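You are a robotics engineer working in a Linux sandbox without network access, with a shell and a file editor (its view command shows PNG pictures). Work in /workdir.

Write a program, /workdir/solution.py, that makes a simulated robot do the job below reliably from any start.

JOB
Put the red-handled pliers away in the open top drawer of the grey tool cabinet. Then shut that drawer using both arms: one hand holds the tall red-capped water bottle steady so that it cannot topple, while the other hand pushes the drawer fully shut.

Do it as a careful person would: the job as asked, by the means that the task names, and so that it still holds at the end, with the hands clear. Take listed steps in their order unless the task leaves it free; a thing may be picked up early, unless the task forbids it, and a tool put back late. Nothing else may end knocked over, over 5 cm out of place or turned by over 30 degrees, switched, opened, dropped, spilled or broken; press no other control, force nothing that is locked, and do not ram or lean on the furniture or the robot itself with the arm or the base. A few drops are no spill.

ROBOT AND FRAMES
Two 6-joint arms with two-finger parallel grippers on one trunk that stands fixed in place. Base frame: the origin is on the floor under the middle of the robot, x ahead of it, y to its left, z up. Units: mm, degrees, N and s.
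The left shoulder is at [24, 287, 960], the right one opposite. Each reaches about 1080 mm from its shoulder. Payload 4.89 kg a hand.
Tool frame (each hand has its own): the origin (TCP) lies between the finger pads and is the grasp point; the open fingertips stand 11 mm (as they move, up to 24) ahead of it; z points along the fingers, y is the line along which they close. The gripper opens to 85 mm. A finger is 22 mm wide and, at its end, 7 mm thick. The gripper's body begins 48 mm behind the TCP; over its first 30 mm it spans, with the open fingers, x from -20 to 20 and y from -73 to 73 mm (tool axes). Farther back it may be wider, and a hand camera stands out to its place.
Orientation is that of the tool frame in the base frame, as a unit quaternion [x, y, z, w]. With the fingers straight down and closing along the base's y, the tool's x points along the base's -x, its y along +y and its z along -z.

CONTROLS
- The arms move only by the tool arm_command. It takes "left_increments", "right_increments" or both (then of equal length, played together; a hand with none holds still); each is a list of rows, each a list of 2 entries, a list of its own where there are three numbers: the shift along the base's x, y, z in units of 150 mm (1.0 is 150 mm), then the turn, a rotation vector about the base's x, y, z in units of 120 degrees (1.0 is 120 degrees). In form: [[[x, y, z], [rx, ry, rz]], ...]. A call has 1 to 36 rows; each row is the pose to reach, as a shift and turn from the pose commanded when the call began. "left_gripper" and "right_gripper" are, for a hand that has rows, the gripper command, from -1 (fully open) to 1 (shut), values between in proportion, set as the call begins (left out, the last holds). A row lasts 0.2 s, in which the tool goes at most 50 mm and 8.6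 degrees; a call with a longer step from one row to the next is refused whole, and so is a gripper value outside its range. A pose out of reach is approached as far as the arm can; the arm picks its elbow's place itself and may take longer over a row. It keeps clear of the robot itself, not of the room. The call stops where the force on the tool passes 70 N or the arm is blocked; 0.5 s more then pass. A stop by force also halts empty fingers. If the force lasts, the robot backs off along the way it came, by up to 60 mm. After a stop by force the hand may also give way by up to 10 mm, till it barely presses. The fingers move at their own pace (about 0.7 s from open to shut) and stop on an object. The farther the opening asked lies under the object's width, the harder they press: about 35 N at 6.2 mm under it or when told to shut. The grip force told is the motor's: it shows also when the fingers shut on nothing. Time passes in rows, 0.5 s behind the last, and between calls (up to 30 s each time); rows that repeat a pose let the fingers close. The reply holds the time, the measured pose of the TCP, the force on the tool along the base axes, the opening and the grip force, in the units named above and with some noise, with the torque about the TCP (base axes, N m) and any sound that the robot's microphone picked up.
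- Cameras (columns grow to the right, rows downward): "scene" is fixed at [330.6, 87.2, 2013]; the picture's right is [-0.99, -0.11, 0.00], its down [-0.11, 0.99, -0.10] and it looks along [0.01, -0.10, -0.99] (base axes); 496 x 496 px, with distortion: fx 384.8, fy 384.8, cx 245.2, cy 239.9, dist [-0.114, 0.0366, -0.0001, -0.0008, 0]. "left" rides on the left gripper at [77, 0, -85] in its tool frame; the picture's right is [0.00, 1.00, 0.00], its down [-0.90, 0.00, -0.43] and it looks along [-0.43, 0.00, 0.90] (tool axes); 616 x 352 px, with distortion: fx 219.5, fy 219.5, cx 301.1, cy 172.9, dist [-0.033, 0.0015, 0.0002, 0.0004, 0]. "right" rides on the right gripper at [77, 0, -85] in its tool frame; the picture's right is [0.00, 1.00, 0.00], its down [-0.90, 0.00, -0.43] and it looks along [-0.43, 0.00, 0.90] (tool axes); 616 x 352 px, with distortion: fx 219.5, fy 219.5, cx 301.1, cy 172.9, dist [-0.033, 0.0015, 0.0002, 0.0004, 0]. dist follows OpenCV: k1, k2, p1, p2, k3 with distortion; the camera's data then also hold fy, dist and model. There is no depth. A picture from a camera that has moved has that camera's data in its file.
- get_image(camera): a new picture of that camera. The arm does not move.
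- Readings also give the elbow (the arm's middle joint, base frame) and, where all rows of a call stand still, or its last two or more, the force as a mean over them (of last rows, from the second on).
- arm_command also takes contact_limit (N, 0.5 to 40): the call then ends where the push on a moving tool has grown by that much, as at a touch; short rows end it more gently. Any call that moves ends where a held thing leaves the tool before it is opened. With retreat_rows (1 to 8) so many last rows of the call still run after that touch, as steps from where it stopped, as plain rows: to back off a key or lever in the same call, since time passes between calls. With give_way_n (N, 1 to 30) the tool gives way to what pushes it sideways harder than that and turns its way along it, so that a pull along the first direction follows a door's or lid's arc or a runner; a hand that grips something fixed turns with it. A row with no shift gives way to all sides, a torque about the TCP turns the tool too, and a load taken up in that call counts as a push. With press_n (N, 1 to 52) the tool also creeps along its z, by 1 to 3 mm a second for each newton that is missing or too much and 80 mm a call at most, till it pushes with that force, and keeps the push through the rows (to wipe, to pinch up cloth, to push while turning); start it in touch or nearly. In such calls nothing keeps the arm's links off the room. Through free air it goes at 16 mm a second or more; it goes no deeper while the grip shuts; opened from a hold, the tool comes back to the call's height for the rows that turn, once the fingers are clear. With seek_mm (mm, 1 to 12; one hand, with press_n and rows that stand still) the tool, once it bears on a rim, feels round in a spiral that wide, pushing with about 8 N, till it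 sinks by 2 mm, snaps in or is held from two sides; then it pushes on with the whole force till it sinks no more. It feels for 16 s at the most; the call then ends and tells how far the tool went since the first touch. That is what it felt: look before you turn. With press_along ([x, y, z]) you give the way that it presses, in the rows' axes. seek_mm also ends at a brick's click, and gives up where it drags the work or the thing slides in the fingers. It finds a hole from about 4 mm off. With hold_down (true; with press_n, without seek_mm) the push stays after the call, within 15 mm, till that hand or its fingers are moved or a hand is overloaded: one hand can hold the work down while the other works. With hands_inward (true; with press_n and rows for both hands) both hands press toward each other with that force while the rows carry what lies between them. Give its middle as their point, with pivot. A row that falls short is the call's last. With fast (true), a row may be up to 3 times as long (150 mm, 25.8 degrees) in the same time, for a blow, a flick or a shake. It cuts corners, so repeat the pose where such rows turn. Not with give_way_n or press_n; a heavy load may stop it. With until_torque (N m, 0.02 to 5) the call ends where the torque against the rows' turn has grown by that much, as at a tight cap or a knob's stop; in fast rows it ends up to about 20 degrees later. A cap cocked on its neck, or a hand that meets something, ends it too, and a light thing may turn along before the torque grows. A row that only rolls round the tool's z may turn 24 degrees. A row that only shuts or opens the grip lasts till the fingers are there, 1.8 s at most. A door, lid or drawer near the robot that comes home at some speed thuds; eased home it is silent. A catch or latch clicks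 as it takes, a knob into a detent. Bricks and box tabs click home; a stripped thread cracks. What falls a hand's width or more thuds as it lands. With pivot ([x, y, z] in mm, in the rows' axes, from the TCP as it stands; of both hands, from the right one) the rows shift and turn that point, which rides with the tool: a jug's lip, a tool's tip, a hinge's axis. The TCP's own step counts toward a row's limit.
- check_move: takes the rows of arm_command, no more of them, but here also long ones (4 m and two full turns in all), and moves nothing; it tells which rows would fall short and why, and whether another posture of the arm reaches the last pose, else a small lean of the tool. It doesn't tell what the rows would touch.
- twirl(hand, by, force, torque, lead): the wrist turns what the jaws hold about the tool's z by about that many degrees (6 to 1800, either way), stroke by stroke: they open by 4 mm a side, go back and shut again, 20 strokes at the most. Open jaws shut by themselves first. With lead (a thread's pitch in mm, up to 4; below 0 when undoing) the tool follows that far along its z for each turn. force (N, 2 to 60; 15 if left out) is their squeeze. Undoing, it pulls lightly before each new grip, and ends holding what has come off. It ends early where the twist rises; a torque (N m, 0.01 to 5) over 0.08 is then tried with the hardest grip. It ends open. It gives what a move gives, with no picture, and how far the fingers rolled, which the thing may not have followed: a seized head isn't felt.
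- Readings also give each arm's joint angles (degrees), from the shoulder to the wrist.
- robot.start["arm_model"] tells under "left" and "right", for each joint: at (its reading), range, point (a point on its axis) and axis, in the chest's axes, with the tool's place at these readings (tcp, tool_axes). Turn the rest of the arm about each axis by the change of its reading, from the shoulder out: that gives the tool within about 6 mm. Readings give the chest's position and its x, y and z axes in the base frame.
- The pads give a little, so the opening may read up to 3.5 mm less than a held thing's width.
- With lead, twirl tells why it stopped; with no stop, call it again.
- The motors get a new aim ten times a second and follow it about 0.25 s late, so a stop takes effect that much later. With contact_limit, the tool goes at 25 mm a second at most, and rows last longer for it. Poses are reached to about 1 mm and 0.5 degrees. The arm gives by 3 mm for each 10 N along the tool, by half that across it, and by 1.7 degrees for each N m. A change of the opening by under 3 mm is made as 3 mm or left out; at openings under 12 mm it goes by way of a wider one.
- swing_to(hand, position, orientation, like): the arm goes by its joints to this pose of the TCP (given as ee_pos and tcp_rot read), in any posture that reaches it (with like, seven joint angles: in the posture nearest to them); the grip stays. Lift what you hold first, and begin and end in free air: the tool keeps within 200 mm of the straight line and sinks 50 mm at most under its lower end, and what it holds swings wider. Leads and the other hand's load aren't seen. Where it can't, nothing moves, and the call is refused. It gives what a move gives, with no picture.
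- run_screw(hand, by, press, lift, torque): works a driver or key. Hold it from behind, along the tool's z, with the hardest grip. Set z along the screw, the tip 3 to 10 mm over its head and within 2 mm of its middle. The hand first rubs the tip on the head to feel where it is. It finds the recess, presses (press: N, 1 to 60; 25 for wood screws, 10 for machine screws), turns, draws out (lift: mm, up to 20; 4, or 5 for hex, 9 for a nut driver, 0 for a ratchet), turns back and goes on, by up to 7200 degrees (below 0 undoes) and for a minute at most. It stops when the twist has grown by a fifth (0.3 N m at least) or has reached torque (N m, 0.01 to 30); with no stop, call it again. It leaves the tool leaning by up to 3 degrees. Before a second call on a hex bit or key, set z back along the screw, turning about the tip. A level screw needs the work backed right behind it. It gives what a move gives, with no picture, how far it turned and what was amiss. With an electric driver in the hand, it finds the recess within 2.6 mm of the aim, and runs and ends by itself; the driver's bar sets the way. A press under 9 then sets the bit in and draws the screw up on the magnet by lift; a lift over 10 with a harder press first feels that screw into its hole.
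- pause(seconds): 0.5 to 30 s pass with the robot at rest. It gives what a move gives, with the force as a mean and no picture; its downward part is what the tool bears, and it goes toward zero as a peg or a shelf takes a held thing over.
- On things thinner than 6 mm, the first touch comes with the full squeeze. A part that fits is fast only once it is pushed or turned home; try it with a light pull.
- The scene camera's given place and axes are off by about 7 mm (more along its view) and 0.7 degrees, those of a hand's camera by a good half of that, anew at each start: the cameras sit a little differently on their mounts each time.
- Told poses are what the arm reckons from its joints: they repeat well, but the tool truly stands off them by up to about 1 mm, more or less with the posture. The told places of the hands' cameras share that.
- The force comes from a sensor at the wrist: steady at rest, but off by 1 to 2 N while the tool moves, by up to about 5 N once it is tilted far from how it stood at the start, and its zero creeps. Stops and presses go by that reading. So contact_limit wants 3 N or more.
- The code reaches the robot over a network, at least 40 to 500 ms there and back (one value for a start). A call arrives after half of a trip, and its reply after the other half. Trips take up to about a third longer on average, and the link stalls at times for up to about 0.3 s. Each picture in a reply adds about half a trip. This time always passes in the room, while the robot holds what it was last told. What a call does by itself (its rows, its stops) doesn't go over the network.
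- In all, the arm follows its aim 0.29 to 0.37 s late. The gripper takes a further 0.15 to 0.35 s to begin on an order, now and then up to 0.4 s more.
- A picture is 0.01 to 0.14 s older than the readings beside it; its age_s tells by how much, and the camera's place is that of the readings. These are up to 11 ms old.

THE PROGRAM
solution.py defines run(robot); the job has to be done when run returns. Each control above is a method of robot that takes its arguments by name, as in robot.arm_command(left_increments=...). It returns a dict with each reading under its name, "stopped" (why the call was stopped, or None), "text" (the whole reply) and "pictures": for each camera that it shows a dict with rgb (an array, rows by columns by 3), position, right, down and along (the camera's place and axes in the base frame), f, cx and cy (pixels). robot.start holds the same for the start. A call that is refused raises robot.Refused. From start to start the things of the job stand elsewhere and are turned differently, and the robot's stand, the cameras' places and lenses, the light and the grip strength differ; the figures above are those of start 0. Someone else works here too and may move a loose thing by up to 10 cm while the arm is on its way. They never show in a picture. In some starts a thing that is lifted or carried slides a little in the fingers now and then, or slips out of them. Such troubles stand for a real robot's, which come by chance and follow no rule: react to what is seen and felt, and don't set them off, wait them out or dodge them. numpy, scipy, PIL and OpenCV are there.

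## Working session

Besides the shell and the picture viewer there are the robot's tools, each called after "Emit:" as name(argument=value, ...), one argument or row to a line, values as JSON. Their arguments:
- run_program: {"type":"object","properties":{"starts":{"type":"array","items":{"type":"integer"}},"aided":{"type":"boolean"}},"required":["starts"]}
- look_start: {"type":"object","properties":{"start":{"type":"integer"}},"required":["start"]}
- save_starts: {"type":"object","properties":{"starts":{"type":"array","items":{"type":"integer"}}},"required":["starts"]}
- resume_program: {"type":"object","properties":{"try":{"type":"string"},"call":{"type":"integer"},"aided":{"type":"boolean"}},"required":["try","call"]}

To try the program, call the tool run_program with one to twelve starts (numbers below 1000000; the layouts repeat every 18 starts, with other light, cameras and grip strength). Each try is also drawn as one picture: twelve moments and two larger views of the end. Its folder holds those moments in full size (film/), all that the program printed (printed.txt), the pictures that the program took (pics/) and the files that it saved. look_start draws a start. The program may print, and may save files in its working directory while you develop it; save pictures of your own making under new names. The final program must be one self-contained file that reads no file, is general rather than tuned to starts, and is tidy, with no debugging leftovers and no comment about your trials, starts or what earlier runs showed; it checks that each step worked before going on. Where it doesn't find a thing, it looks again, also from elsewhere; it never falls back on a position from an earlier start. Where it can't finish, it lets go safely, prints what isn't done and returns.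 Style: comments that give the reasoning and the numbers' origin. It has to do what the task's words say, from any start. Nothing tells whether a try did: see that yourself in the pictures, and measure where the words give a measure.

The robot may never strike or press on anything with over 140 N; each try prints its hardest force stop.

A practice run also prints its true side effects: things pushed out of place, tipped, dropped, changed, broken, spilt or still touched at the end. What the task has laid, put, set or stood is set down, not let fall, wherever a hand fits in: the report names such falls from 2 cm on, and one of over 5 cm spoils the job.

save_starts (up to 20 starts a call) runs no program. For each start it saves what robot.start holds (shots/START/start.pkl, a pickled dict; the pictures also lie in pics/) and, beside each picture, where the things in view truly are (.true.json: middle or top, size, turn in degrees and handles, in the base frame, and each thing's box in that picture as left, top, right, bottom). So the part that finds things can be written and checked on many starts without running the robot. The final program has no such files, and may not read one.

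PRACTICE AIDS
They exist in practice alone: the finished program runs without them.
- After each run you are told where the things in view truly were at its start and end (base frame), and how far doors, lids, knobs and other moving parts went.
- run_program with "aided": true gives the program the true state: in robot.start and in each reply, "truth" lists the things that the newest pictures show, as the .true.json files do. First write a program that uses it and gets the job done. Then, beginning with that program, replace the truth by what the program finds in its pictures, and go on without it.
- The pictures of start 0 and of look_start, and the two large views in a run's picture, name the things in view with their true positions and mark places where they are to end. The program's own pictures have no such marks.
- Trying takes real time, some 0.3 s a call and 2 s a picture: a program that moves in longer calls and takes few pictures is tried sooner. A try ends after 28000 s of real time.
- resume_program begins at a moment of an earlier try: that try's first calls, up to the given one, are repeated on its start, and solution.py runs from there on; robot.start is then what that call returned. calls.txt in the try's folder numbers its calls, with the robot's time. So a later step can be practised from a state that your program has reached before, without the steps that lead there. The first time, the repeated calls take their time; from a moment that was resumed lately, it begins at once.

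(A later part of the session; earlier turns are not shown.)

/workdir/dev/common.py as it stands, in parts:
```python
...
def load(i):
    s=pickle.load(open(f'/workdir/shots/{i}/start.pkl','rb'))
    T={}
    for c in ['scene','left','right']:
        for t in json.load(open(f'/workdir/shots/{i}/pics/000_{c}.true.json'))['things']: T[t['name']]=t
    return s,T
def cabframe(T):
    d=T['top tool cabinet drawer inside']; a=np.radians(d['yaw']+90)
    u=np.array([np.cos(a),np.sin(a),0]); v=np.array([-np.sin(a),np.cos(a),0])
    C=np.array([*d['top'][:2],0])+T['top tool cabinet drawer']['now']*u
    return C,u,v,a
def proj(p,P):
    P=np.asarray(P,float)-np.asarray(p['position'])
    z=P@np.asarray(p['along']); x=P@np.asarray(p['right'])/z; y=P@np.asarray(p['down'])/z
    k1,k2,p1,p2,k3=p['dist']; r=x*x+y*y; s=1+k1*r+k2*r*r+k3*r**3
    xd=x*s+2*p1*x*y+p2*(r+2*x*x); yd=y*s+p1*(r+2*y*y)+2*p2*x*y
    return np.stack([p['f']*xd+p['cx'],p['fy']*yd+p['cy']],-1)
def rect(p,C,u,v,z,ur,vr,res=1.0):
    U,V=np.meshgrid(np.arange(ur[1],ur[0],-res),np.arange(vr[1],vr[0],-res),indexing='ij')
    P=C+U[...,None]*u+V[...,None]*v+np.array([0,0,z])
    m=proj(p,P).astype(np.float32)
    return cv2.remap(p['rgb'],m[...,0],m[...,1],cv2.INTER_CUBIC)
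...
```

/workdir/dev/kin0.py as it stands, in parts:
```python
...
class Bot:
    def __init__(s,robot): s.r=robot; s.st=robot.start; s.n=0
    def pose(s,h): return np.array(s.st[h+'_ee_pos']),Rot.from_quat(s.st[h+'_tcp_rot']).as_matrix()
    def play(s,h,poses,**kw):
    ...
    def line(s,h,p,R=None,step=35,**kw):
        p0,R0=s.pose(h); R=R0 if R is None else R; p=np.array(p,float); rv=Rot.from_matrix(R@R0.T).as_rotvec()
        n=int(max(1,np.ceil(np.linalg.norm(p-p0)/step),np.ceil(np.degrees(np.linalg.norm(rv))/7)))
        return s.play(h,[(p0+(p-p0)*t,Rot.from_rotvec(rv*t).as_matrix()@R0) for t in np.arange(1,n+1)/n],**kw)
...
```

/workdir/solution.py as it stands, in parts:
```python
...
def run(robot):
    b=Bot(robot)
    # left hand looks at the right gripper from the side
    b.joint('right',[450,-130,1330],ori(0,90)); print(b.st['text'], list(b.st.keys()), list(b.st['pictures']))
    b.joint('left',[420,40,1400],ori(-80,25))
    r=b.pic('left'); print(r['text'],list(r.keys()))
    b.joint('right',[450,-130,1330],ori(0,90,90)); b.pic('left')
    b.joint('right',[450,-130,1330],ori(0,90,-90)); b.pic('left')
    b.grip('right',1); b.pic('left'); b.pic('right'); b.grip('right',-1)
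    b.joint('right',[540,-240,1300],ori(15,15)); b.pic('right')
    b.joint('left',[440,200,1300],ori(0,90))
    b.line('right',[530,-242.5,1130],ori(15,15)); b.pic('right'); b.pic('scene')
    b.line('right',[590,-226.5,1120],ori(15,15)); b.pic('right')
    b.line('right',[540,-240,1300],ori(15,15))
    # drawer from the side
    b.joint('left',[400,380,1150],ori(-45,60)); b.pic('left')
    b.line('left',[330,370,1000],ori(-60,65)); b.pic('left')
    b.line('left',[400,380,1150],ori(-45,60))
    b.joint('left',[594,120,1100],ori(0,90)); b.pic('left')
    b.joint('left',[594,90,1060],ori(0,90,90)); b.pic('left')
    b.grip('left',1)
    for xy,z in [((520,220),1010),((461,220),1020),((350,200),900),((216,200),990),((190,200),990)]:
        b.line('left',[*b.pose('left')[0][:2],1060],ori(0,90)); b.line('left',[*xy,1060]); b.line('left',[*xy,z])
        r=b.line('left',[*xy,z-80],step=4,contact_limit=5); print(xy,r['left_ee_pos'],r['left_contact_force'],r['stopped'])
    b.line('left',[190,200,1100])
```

View /workdir/tmp/a.png

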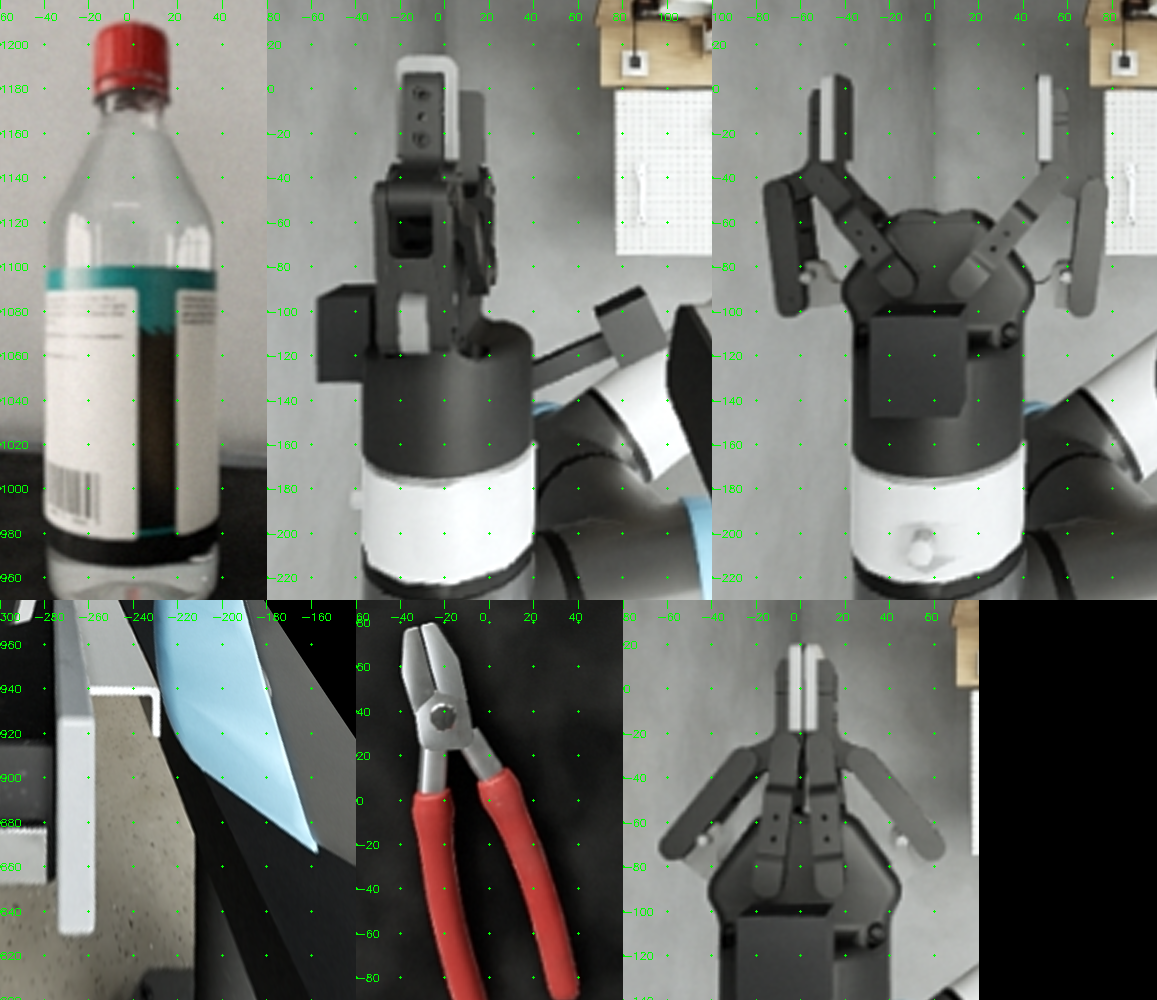

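View /workdir/tmp/b.png

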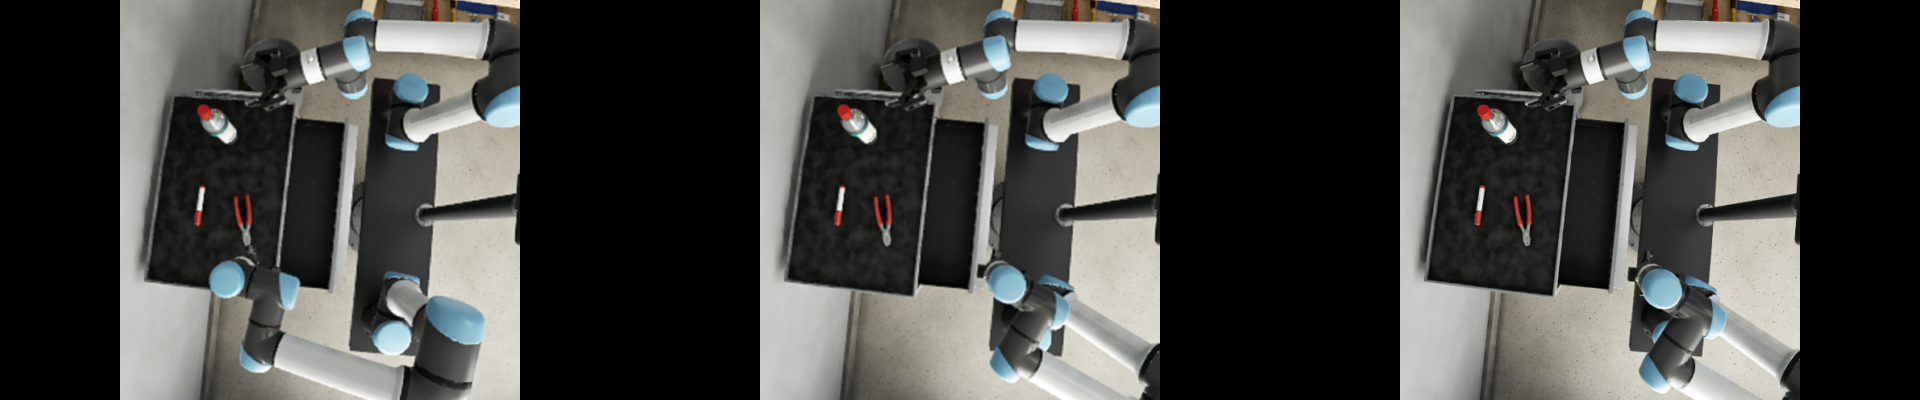

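```bash
cd /workdir/dev; cat > ov.py <<'EOF'
from common import *
from kin0 import *
ims=[]
for i,h in [(2,'left'),(12,'right'),(15,'left'),(7,'right')]:
    s,T=load(i); p=s[ 'pictures'][h]; t=np.array(s[h+'_ee_pos']); R=Rot.from_quat(s[h+'_tcp_rot']).as_matrix()
    K=4; x0,y0=150,195
    im=cv2.resize(p['rgb'][y0:310,x0:460,::-1],None,fx=K,fy=K,interpolation=cv2.INTER_CUBIC)
    for sg in (-1,1):
        for x in (-11,11):
            for y in (42.55,49.5):
                for z in (11,-26.5):
                    q=(proj(p,t+R@np.array([x,sg*y,z]))-[x0,y0]+.5)*K-.5
                    cv2.circle(im,tuple(int(round(a)) for a in q),2,(0,255,0),-1)
    ims.append(im[:, :][:460])
cv2.imwrite('../tmp/a.png',np.vstack([np.hstack([ims[0][:,:400],ims[0][:,-400:],ims[1][:,:400],ims[1][:,-400:]]),np.hstack([ims[2][:,:400],ims[2][:,-400:],ims[3][:,:400],ims[3][:,-400:]])]))
# median of rectified pictures
out=[]
for z in (970,928):
    A=[]
    for i in range(18):
        s,T=load(i); C,u,v,a=cabframe(T)
        for h in ('left','right'):
            A.append(rect(s['pictures'][h],C,u,v,z,(-550,300),(-420,400),1.25))
    A=np.array(A).astype(float); A[A.sum(-1)==0]=np.nan
    im=np.nan_to_num(np.nanpercentile(A.mean(-1),60,axis=0)).astype(np.uint8); im=cv2.cvtColor(im,cv2.COLOR_GRAY2BGR)
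    for U in range(-500,301,50): cv2.line(im,(0,int((300-U)/1.25)),(10,int((300-U)/1.25)),(0,255,255)); cv2.putText(im,str(U),(10,int((300-U)/1.25)+4),0,.4,(0,255,255))
    for V in range(-400,401,100): cv2.line(im,(int((400-V)/1.25),0),(int((400-V)/1.25),10),(0,255,255));cv2.putText(im,str(V),(int((400-V)/1.25)-10,22),0,.4,(0,255,255))
    out.append(im)
cv2.imwrite('../tmp/b.png',np.hstack(out))
EOF
python3 ov.py 2>&1 | tail -3
```

```text
(no output)
```

View /workdir/tmp/a.png

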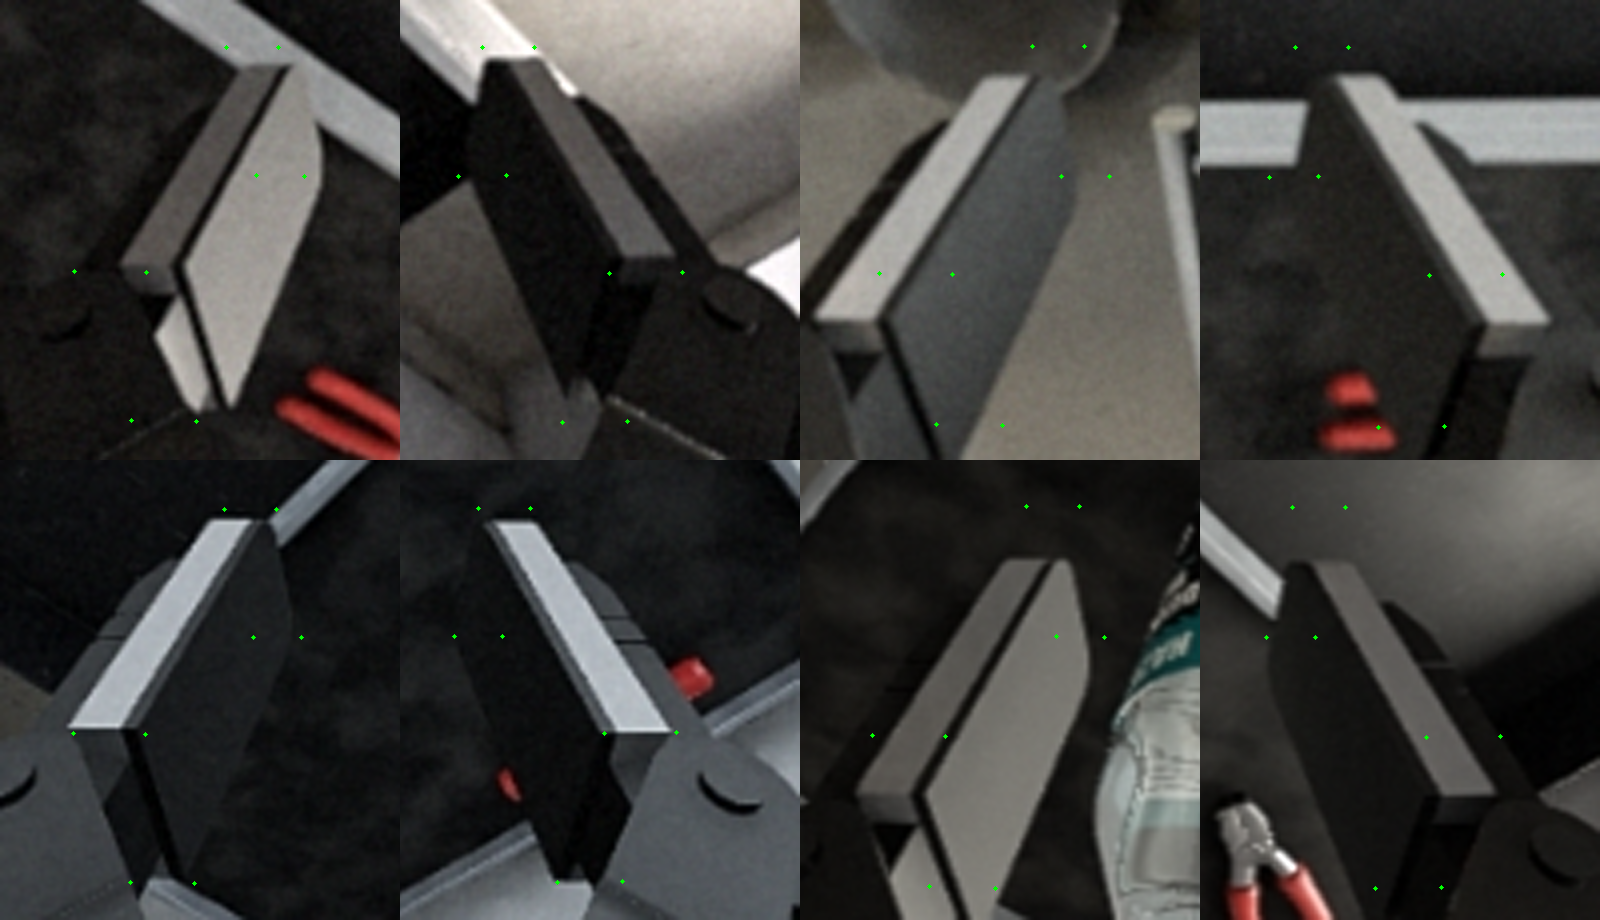

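View /workdir/tmp/b.png

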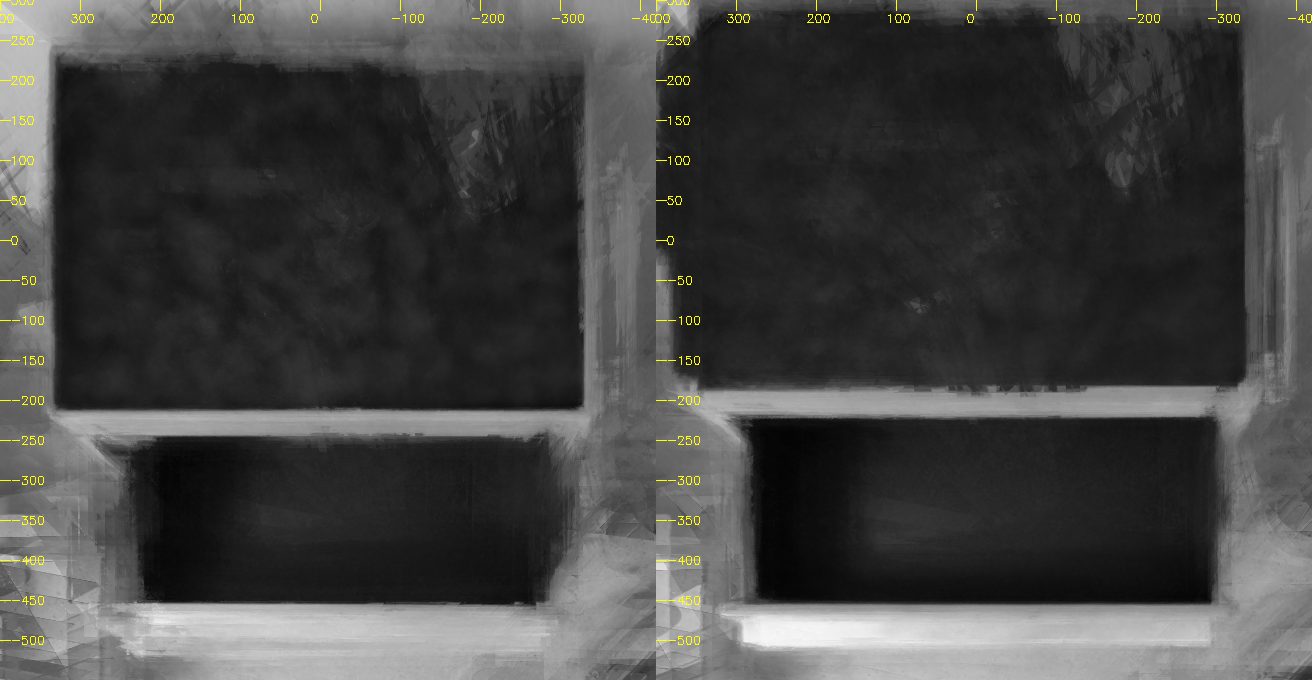

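```bash
mkdir -p /workdir/src; cd /workdir/src; cat > 10_head.py <<'EOF'
"""Put the pliers into the open top drawer, then push the drawer shut while the other hand holds the bottle.

Outline:
  1. Draw both arms back, find the cabinet, and correct the three cameras on its rim and on the finger pads.
  2. Find the pliers, grip them by the handles, carry them low and lay them on the drawer's floor.
  3. Take the bottle by its body with one hand and ease the drawer home with the other.
  4. Let go, draw back and look at the result.
The controller keeps the arms off the robot but not off the room, so every move is first checked against a
model of the arms and of what the cameras found.

Units are mm, N and radians unless a name or comment says degrees. The cabinet's frame has its origin on the
floor under the middle of the top, u pointing the way the drawer shuts, v to the left of that, and z up.
"""
from dataclasses import dataclass, replace
from itertools import product

import cv2
import numpy as np
from scipy.optimize import least_squares, minimize
from scipy.spatial.transform import Rotation

rad = np.radians
UP = np.array([0.0, 0.0, 1.0])
HANDS = ("left", "right")
OTHER = {"left": "right", "right": "left"}

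# Sizes of the cabinet; heights were measured by touch, the rest with the hand cameras.
TOP_U, TOP_V, RIM = 230.0, 340.0, 9.0      # half depth and half width of the top, thickness of its rim
MAT_Z, RIM_Z = 960.0, 970.0                # the black mat and the rim round it
FLOOR_Z, FRONT_Z = 852.0, 928.0            # the drawer's floor, and the top of its front and pull
DRAWER_V, FRONT_V, PULL_V = 300.0, 315.0, 290.0   # half widths of the drawer's inside, its front and its pull
FRONT_IN, PULL_OUT = -211.0, -263.0        # u of the front's inner face and of the pull's lip, drawer shut
DRAWER_TRAVEL = 375.0
WALL_U = 250.0                             # the cabinet stands against a wall

# Sizes of the loose things, measured with the hand cameras.
BOTTLE_WIDTH = 76.0                        # a cylinder up to 165 mm over the mat, then a cone to the cap
CAP_Z, CAP_RADIUS, CAP_HEIGHT = MAT_Z + 234.0, 17.5, 24.0
HANDLE_RADIUS = 8.0                        # of the pliers' handles, and so the height of their middle
# The pliers' own axes: origin where the red sleeves begin, x toward the jaws. A handle's centre line and the
# pliers' whole width, both by x.
HANDLE_X = np.array([-4.0, -20.0, -40.0, -60.0, -80.0, -98.0])
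HANDLE_Y = np.array([14.5, 17.5, 20.0, 21.0, 21.0, 20.0])
JAW_X = 76.0


class Trouble(Exception):
    """A step cannot be done; the text says why."""


def unit(angle):
    """Level unit vector(s) with this heading."""
    angle = np.asarray(angle, float)
    return np.stack([np.cos(angle), np.sin(angle), np.zeros_like(angle)], -1)


def about(axis, angle):
    """Rotation matrices about the x (0), y (1) or z (2) axis, for any array of angles."""
    angle = np.asarray(angle, float)
    vectors = angle.reshape(-1, 1) * np.eye(3)[axis]
    return Rotation.from_rotvec(vectors).as_matrix().reshape(angle.shape + (3, 3))


def wrap(angle):
    return (angle + np.pi) % (2 * np.pi) - np.pi


def dot(a, b):
    return np.sum(a * b, -1)


def norm(a):
    return np.linalg.norm(a, axis=-1)


def grid(*axes):
    """Every combination of the given values, as one flat array for each axis."""
    return [a.ravel() for a in np.meshgrid(*axes, indexing="ij")]


@dataclass(frozen=True)
class Place:
    """A level frame in the base frame: where a thing lies and how it is turned."""
    x: float
    y: float
    yaw: float = 0.0

    def to_base(self, points):
        return np.asarray(points, float) @ about(2, self.yaw).T + [self.x, self.y, 0.0]

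    def to_local(self, points):
        return (np.asarray(points, float) - [self.x, self.y, 0.0]) @ about(2, self.yaw)

    def at(self, z):
        return np.array([self.x, self.y, z])

    def apart(self, other):
        return float(np.hypot(self.x - other.x, self.y - other.y))


@dataclass
class World:
    """What is known of the room; None for what has not been found."""
    cabinet: Place = None
    drawer: float = 0.0          # how far the drawer stands out
    bottle: Place = None
    marker: Place = None


EOF
cat > 20_arm.py <<'EOF'
# ---------------------------------------------------------------------------------------------------------------
# The arms
# ---------------------------------------------------------------------------------------------------------------

DOWN = np.diag([-1.0, 1.0, -1.0])          # fingers straight down, closing along y, camera toward -x
FULL_OPENING = 85.0
PAD_HALF = 11.0                            # a finger is 22 mm wide


def tool_axes(heading, lean, side=0.0):
    """Fingers down, leant by `lean` toward `heading` and by `side` across it; the camera rides behind."""
    return about(2, heading) @ about(0, side) @ about(1, -np.asarray(lean)) @ DOWN


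def fingertip(opening):
    """How far the fingertips stand ahead of the TCP: they swing on an arc from 11 mm (open) to 24 mm (shut)."""
    return 24.0 - 13.0 * (opening / FULL_OPENING) ** 2.3


def hand_balls(opening):
    """The hand as balls (x, y, z, radius in tool axes): the pads, and the rest with the camera."""
    half, tip = opening / 2, fingertip(opening)
    pads = [(x, s * (half + out), tip - back, 6.0)
            for s, x, (out, back) in product((-1, 1), (-5, 5), ((4, 6), (7, 17), (7, 30)))]
    rest = [(55, 0, -122, 15)]                                        # the camera's bracket
    for s in (-1, 1):
        joint, knuckle = np.array([half + 15, tip - 55]), np.array([57, -70 - 0.26 * opening])
        rest += [(0, s * y, z, 17) for y, z in np.linspace(joint, knuckle, 3)]
        rest += [(0, s * 18, -74, 26), (84, s * 8, -107, 25), (-40, s * 8, -110, 25)]   # palm, camera, back box
    return np.array(pads, float), np.array(rest, float)


class Arm:
    """Closed-form kinematics of one arm in its elbow-up posture, for arrays of poses."""

    def __init__(self, hand, start):
        model = start["arm_model"][hand]
        point, axis = np.array(model["point"]), np.array(model["axis"])
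        self.side = np.sign(axis[0][2])                       # the arms mirror each other
        self.base = point[0] + start["chest position"]

        def across(a, b):                                     # length in the arm's plane
            return norm(np.cross(point[a] - point[b], axis[1]))
        self.upper, self.fore = across(3, 1), across(4, 3)
        self.offset = abs(dot(point[5] - point[0], axis[1]))  # of the wrist, sideways from that plane
        self.wrist = abs(dot(point[6] - point[5], axis[5]))
        self.tool = abs(dot(np.array(model["tcp"]) - point[5], axis[6]))
        # The joints' ranges less 5 degrees, narrowed to stay off the stretched elbow and the straight wrist.
        self.low, self.high = rad(np.delete(model["range"], 2, 0) + [5, -5]).T
        self.low[[2, 4]], self.high[4] = rad([11, 22]), rad(158)

    def skeleton(self, q):
        """Inward normal of the arm's plane, elbow, first wrist joint, second wrist axis, wrist centre, tool axes."""
        q1, q2, q3, q4, q5, q6 = np.moveaxis(q, -1, 0)[..., None]
        out = unit(self.side * q1[..., 0])
        inward = self.side * np.cross(UP, out)
        elbow = self.base + self.upper * (np.sin(q2) * out + np.cos(q2) * UP)
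        wrist = elbow + self.fore * (np.sin(q2 + q3) * out + np.cos(q2 + q3) * UP)
        dip = q2 + q3 - q4
        link = np.cos(dip) * out - np.sin(dip) * UP
        z = np.cos(q5) * inward - np.sin(q5) * (np.sin(dip) * out + np.cos(dip) * UP)
        x = -np.cos(q6) * link - np.sin(q6) * self.side * np.cross(z, link)
        centre = wrist + self.offset * inward + self.wrist * link
        return inward, elbow, wrist, link, centre, np.stack([x, np.cross(z, x), z], -1)

    def pose(self, q):
        *_, centre, axes = self.skeleton(q)
        return centre + self.tool * axes[..., 2], axes

    def joints(self, tcp, axes):
        """Joint angles for tool poses; NaN where a pose is out of reach or outside the joints' ranges."""
        x, z = axes[..., 0], axes[..., 2]
        centre = tcp - self.tool * z - self.base
        with np.errstate(invalid="ignore"):
            radius = np.sqrt(centre[..., 0] ** 2 + centre[..., 1] ** 2 - self.offset ** 2)
            heading = np.arctan2(centre[..., 1], centre[..., 0]) - self.side * np.arctan2(self.offset, radius)
            out = unit(heading)
            dip = np.arctan2(-dot(z, out), -z[..., 2])
            link = np.cos(dip)[..., None] * out - np.sin(dip)[..., None] * UP
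            ahead, high = radius - self.wrist * np.cos(dip), centre[..., 2] + self.wrist * np.sin(dip)
            q3 = np.arccos((ahead ** 2 + high ** 2 - self.upper ** 2 - self.fore ** 2) / (2 * self.upper * self.fore))
            q2 = np.arctan2(ahead, high) - np.arctan2(self.fore * np.sin(q3), self.upper + self.fore * np.cos(q3))
            q5 = np.arccos(self.side * dot(z, np.cross(UP, out)))
            q6 = np.arctan2(-self.side * dot(x, np.cross(z, link)), -dot(x, link))
            q = np.stack([self.side * heading, q2, q3, q2 + q3 - dip, q5, q6], -1)
            # A wrist close over the base would make the first joint race.
            good = np.all((q >= self.low) & (q <= self.high), -1) & (radius > 90)
        return np.where(good[..., None], q, np.nan)

    def links(self, q):
        """The links as rods (end, end, radius), from the shoulder out; sizes as measured in the pictures."""
        inward, elbow, wrist, link, centre, axes = self.skeleton(q)
        base, corner, z = np.broadcast_to(self.base, elbow.shape), wrist + self.offset * inward, axes[..., 2]
        return [(base, base + 160 * inward, 65),
                (base + 138 * inward, elbow + 138 * inward, 50),
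                (elbow + 160 * inward, elbow + 10 * inward, 62),
                (elbow + 7 * inward, wrist + 7 * inward, 42),
                (wrist - 20 * inward, corner, 43),
                (corner - 25 * link, centre, 43),
                (centre - 25 * z, centre + 125 * z, 42)]

    def rods(self, q):
        """The whole arm as rods, to stand in the other arm's way; the hand is one rod wide enough for its fingers."""
        tcp, axes = self.pose(q)
        camera = tcp + axes @ [84, 0, -107]
        return self.links(q) + [(tcp - 75 * axes[..., 2], tcp - 35 * axes[..., 2], 72), (camera, camera, 33)]


def rod_gap(centres, radii, rod):
    """Gap between balls and a rod."""
    a, b, radius = rod
    a, ab = a[..., None, :], (b - a)[..., None, :]
    part = np.clip(dot(centres - a, ab) / np.maximum(dot(ab, ab), 1e-9), 0, 1)
    return norm(centres - a - part[..., None] * ab) - radii - radius


def box_gap(centres, radii, box):
    """Gap between balls and a box given as (low corner, high corner)."""
    outside = np.maximum(np.asarray(box[0]) - centres, centres - np.asarray(box[1]))
    return norm(np.maximum(outside, 0)) + np.minimum(outside.max(-1), 0) - radii


def furniture(drawer):
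    """Boxes in the cabinet's frame: the two faces that the fingertips work on, and all that must not be touched."""
    front = FRONT_IN - drawer
    faces = [((-TOP_U, -TOP_V, 0), (TOP_U, TOP_V, MAT_Z)),
             ((front, -DRAWER_V, FLOOR_Z - 25), (-TOP_U, DRAWER_V, FLOOR_Z))]
    solid = [((PULL_OUT - drawer, -FRONT_V, FLOOR_Z - 25), (front, FRONT_V, FRONT_Z)),
             ((-TOP_U, -TOP_V, 0), (RIM - TOP_U, TOP_V, RIM_Z)),
             ((TOP_U - RIM, -TOP_V, 0), (TOP_U, TOP_V, RIM_Z)),
             ((-TOP_U, TOP_V - RIM, 0), (TOP_U, TOP_V, RIM_Z)),
             ((-TOP_U, -TOP_V - 60, 0), (TOP_U, RIM - TOP_V, RIM_Z)),          # with the handle on that side
             ((front, DRAWER_V, FLOOR_Z - 25), (-TOP_U, FRONT_V, FRONT_Z)),
             ((front, -FRONT_V, FLOOR_Z - 25), (-TOP_U, -DRAWER_V, FRONT_Z)),
             ((PULL_OUT, -PULL_V, 0), (-TOP_U, PULL_V, FLOOR_Z - 25)),         # the lower drawers' pulls
             ((WALL_U, -3000, 0), (WALL_U + 500, 3000, 3000))]
    return faces, solid


def bottle_rods(bottle):
    return [(bottle.at(MAT_Z), bottle.at(MAT_Z + 155), 39), (bottle.at(MAT_Z + 175), bottle.at(MAT_Z + 175), 32),
            (bottle.at(MAT_Z + 190), bottle.at(CAP_Z), 22)]


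# The robot's own plate, mast and head, in the base frame.
TRUNK = [((-110, -520, 700), (170, 520, 800)), ((-90, -30, 800), (-20, 30, 1700)), ((-170, -130, 1480), (90, 130, 1800))]

# Gaps are kept by kind, each with its own least value.
FACES, SOLID, BOTTLE, MARKER, ROBOT = range(5)


EOF
cd ../dev; python3 -c "
from common import *
# mast foot and plate corners from scene pictures
def back(p,px,z):
    K=np.array([[p['f'],0,p['cx']],[0,p['fy'],p['cy']],[0,0,1]]); x,y=cv2.undistortPoints(np.array([[px]],float),K,p['dist'])[0,0]
    d=x*p['right']+y*p['down']+p['along']; return (p['position']+d*(z-p['position'][2])/d[2]).round()
s,T=load(0); p=s['pictures']['scene']
for px in [(378,266),(313,97),(396,99),(286,435),(374,441)]: print(back(p,px,798))
s,T=load(17); p=s['pictures']['scene']
for px in [(1194-992,884-496),(1042-992,783-496),(1377-992,824-496)]: print(back(p,px,798))
for z in (1500,1600,1700): print([back(p,px,z) for px in [(1092-992,903-496),(1222-992,955-496),(1056-992,980-496)]])
print(back(s['pictures']['scene'],(1194-992,884-496),798))
"; python3 -c "
import cv2,numpy as np
cv2.imwrite('../tmp/a.png',np.hstack([cv2.imread('../shots/%d/pics/000_scene.png'%i) for i in (17,15,0)]))"
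```

```text
[-87.   2. 798.]
[ 169. -541.  798.]
[-116. -571.  798.]
[152. 556. 798.]
[-127.  552.  798.]
[-96.  -6. 798.]
[145. 539. 798.]
[ 156. -560.  798.]
[array([   7.,   61., 1500.]), array([ -32., -114., 1500.]), array([ -95.,   92., 1500.])]
[array([  36.,   26., 1600.]), array([   5., -113., 1600.]), array([ -45.,   51., 1600.])]
[array([  66.,   -8., 1700.]), array([  43., -112., 1700.]), array([   5.,   10., 1700.])]
[-96.  -6. 798.]
```

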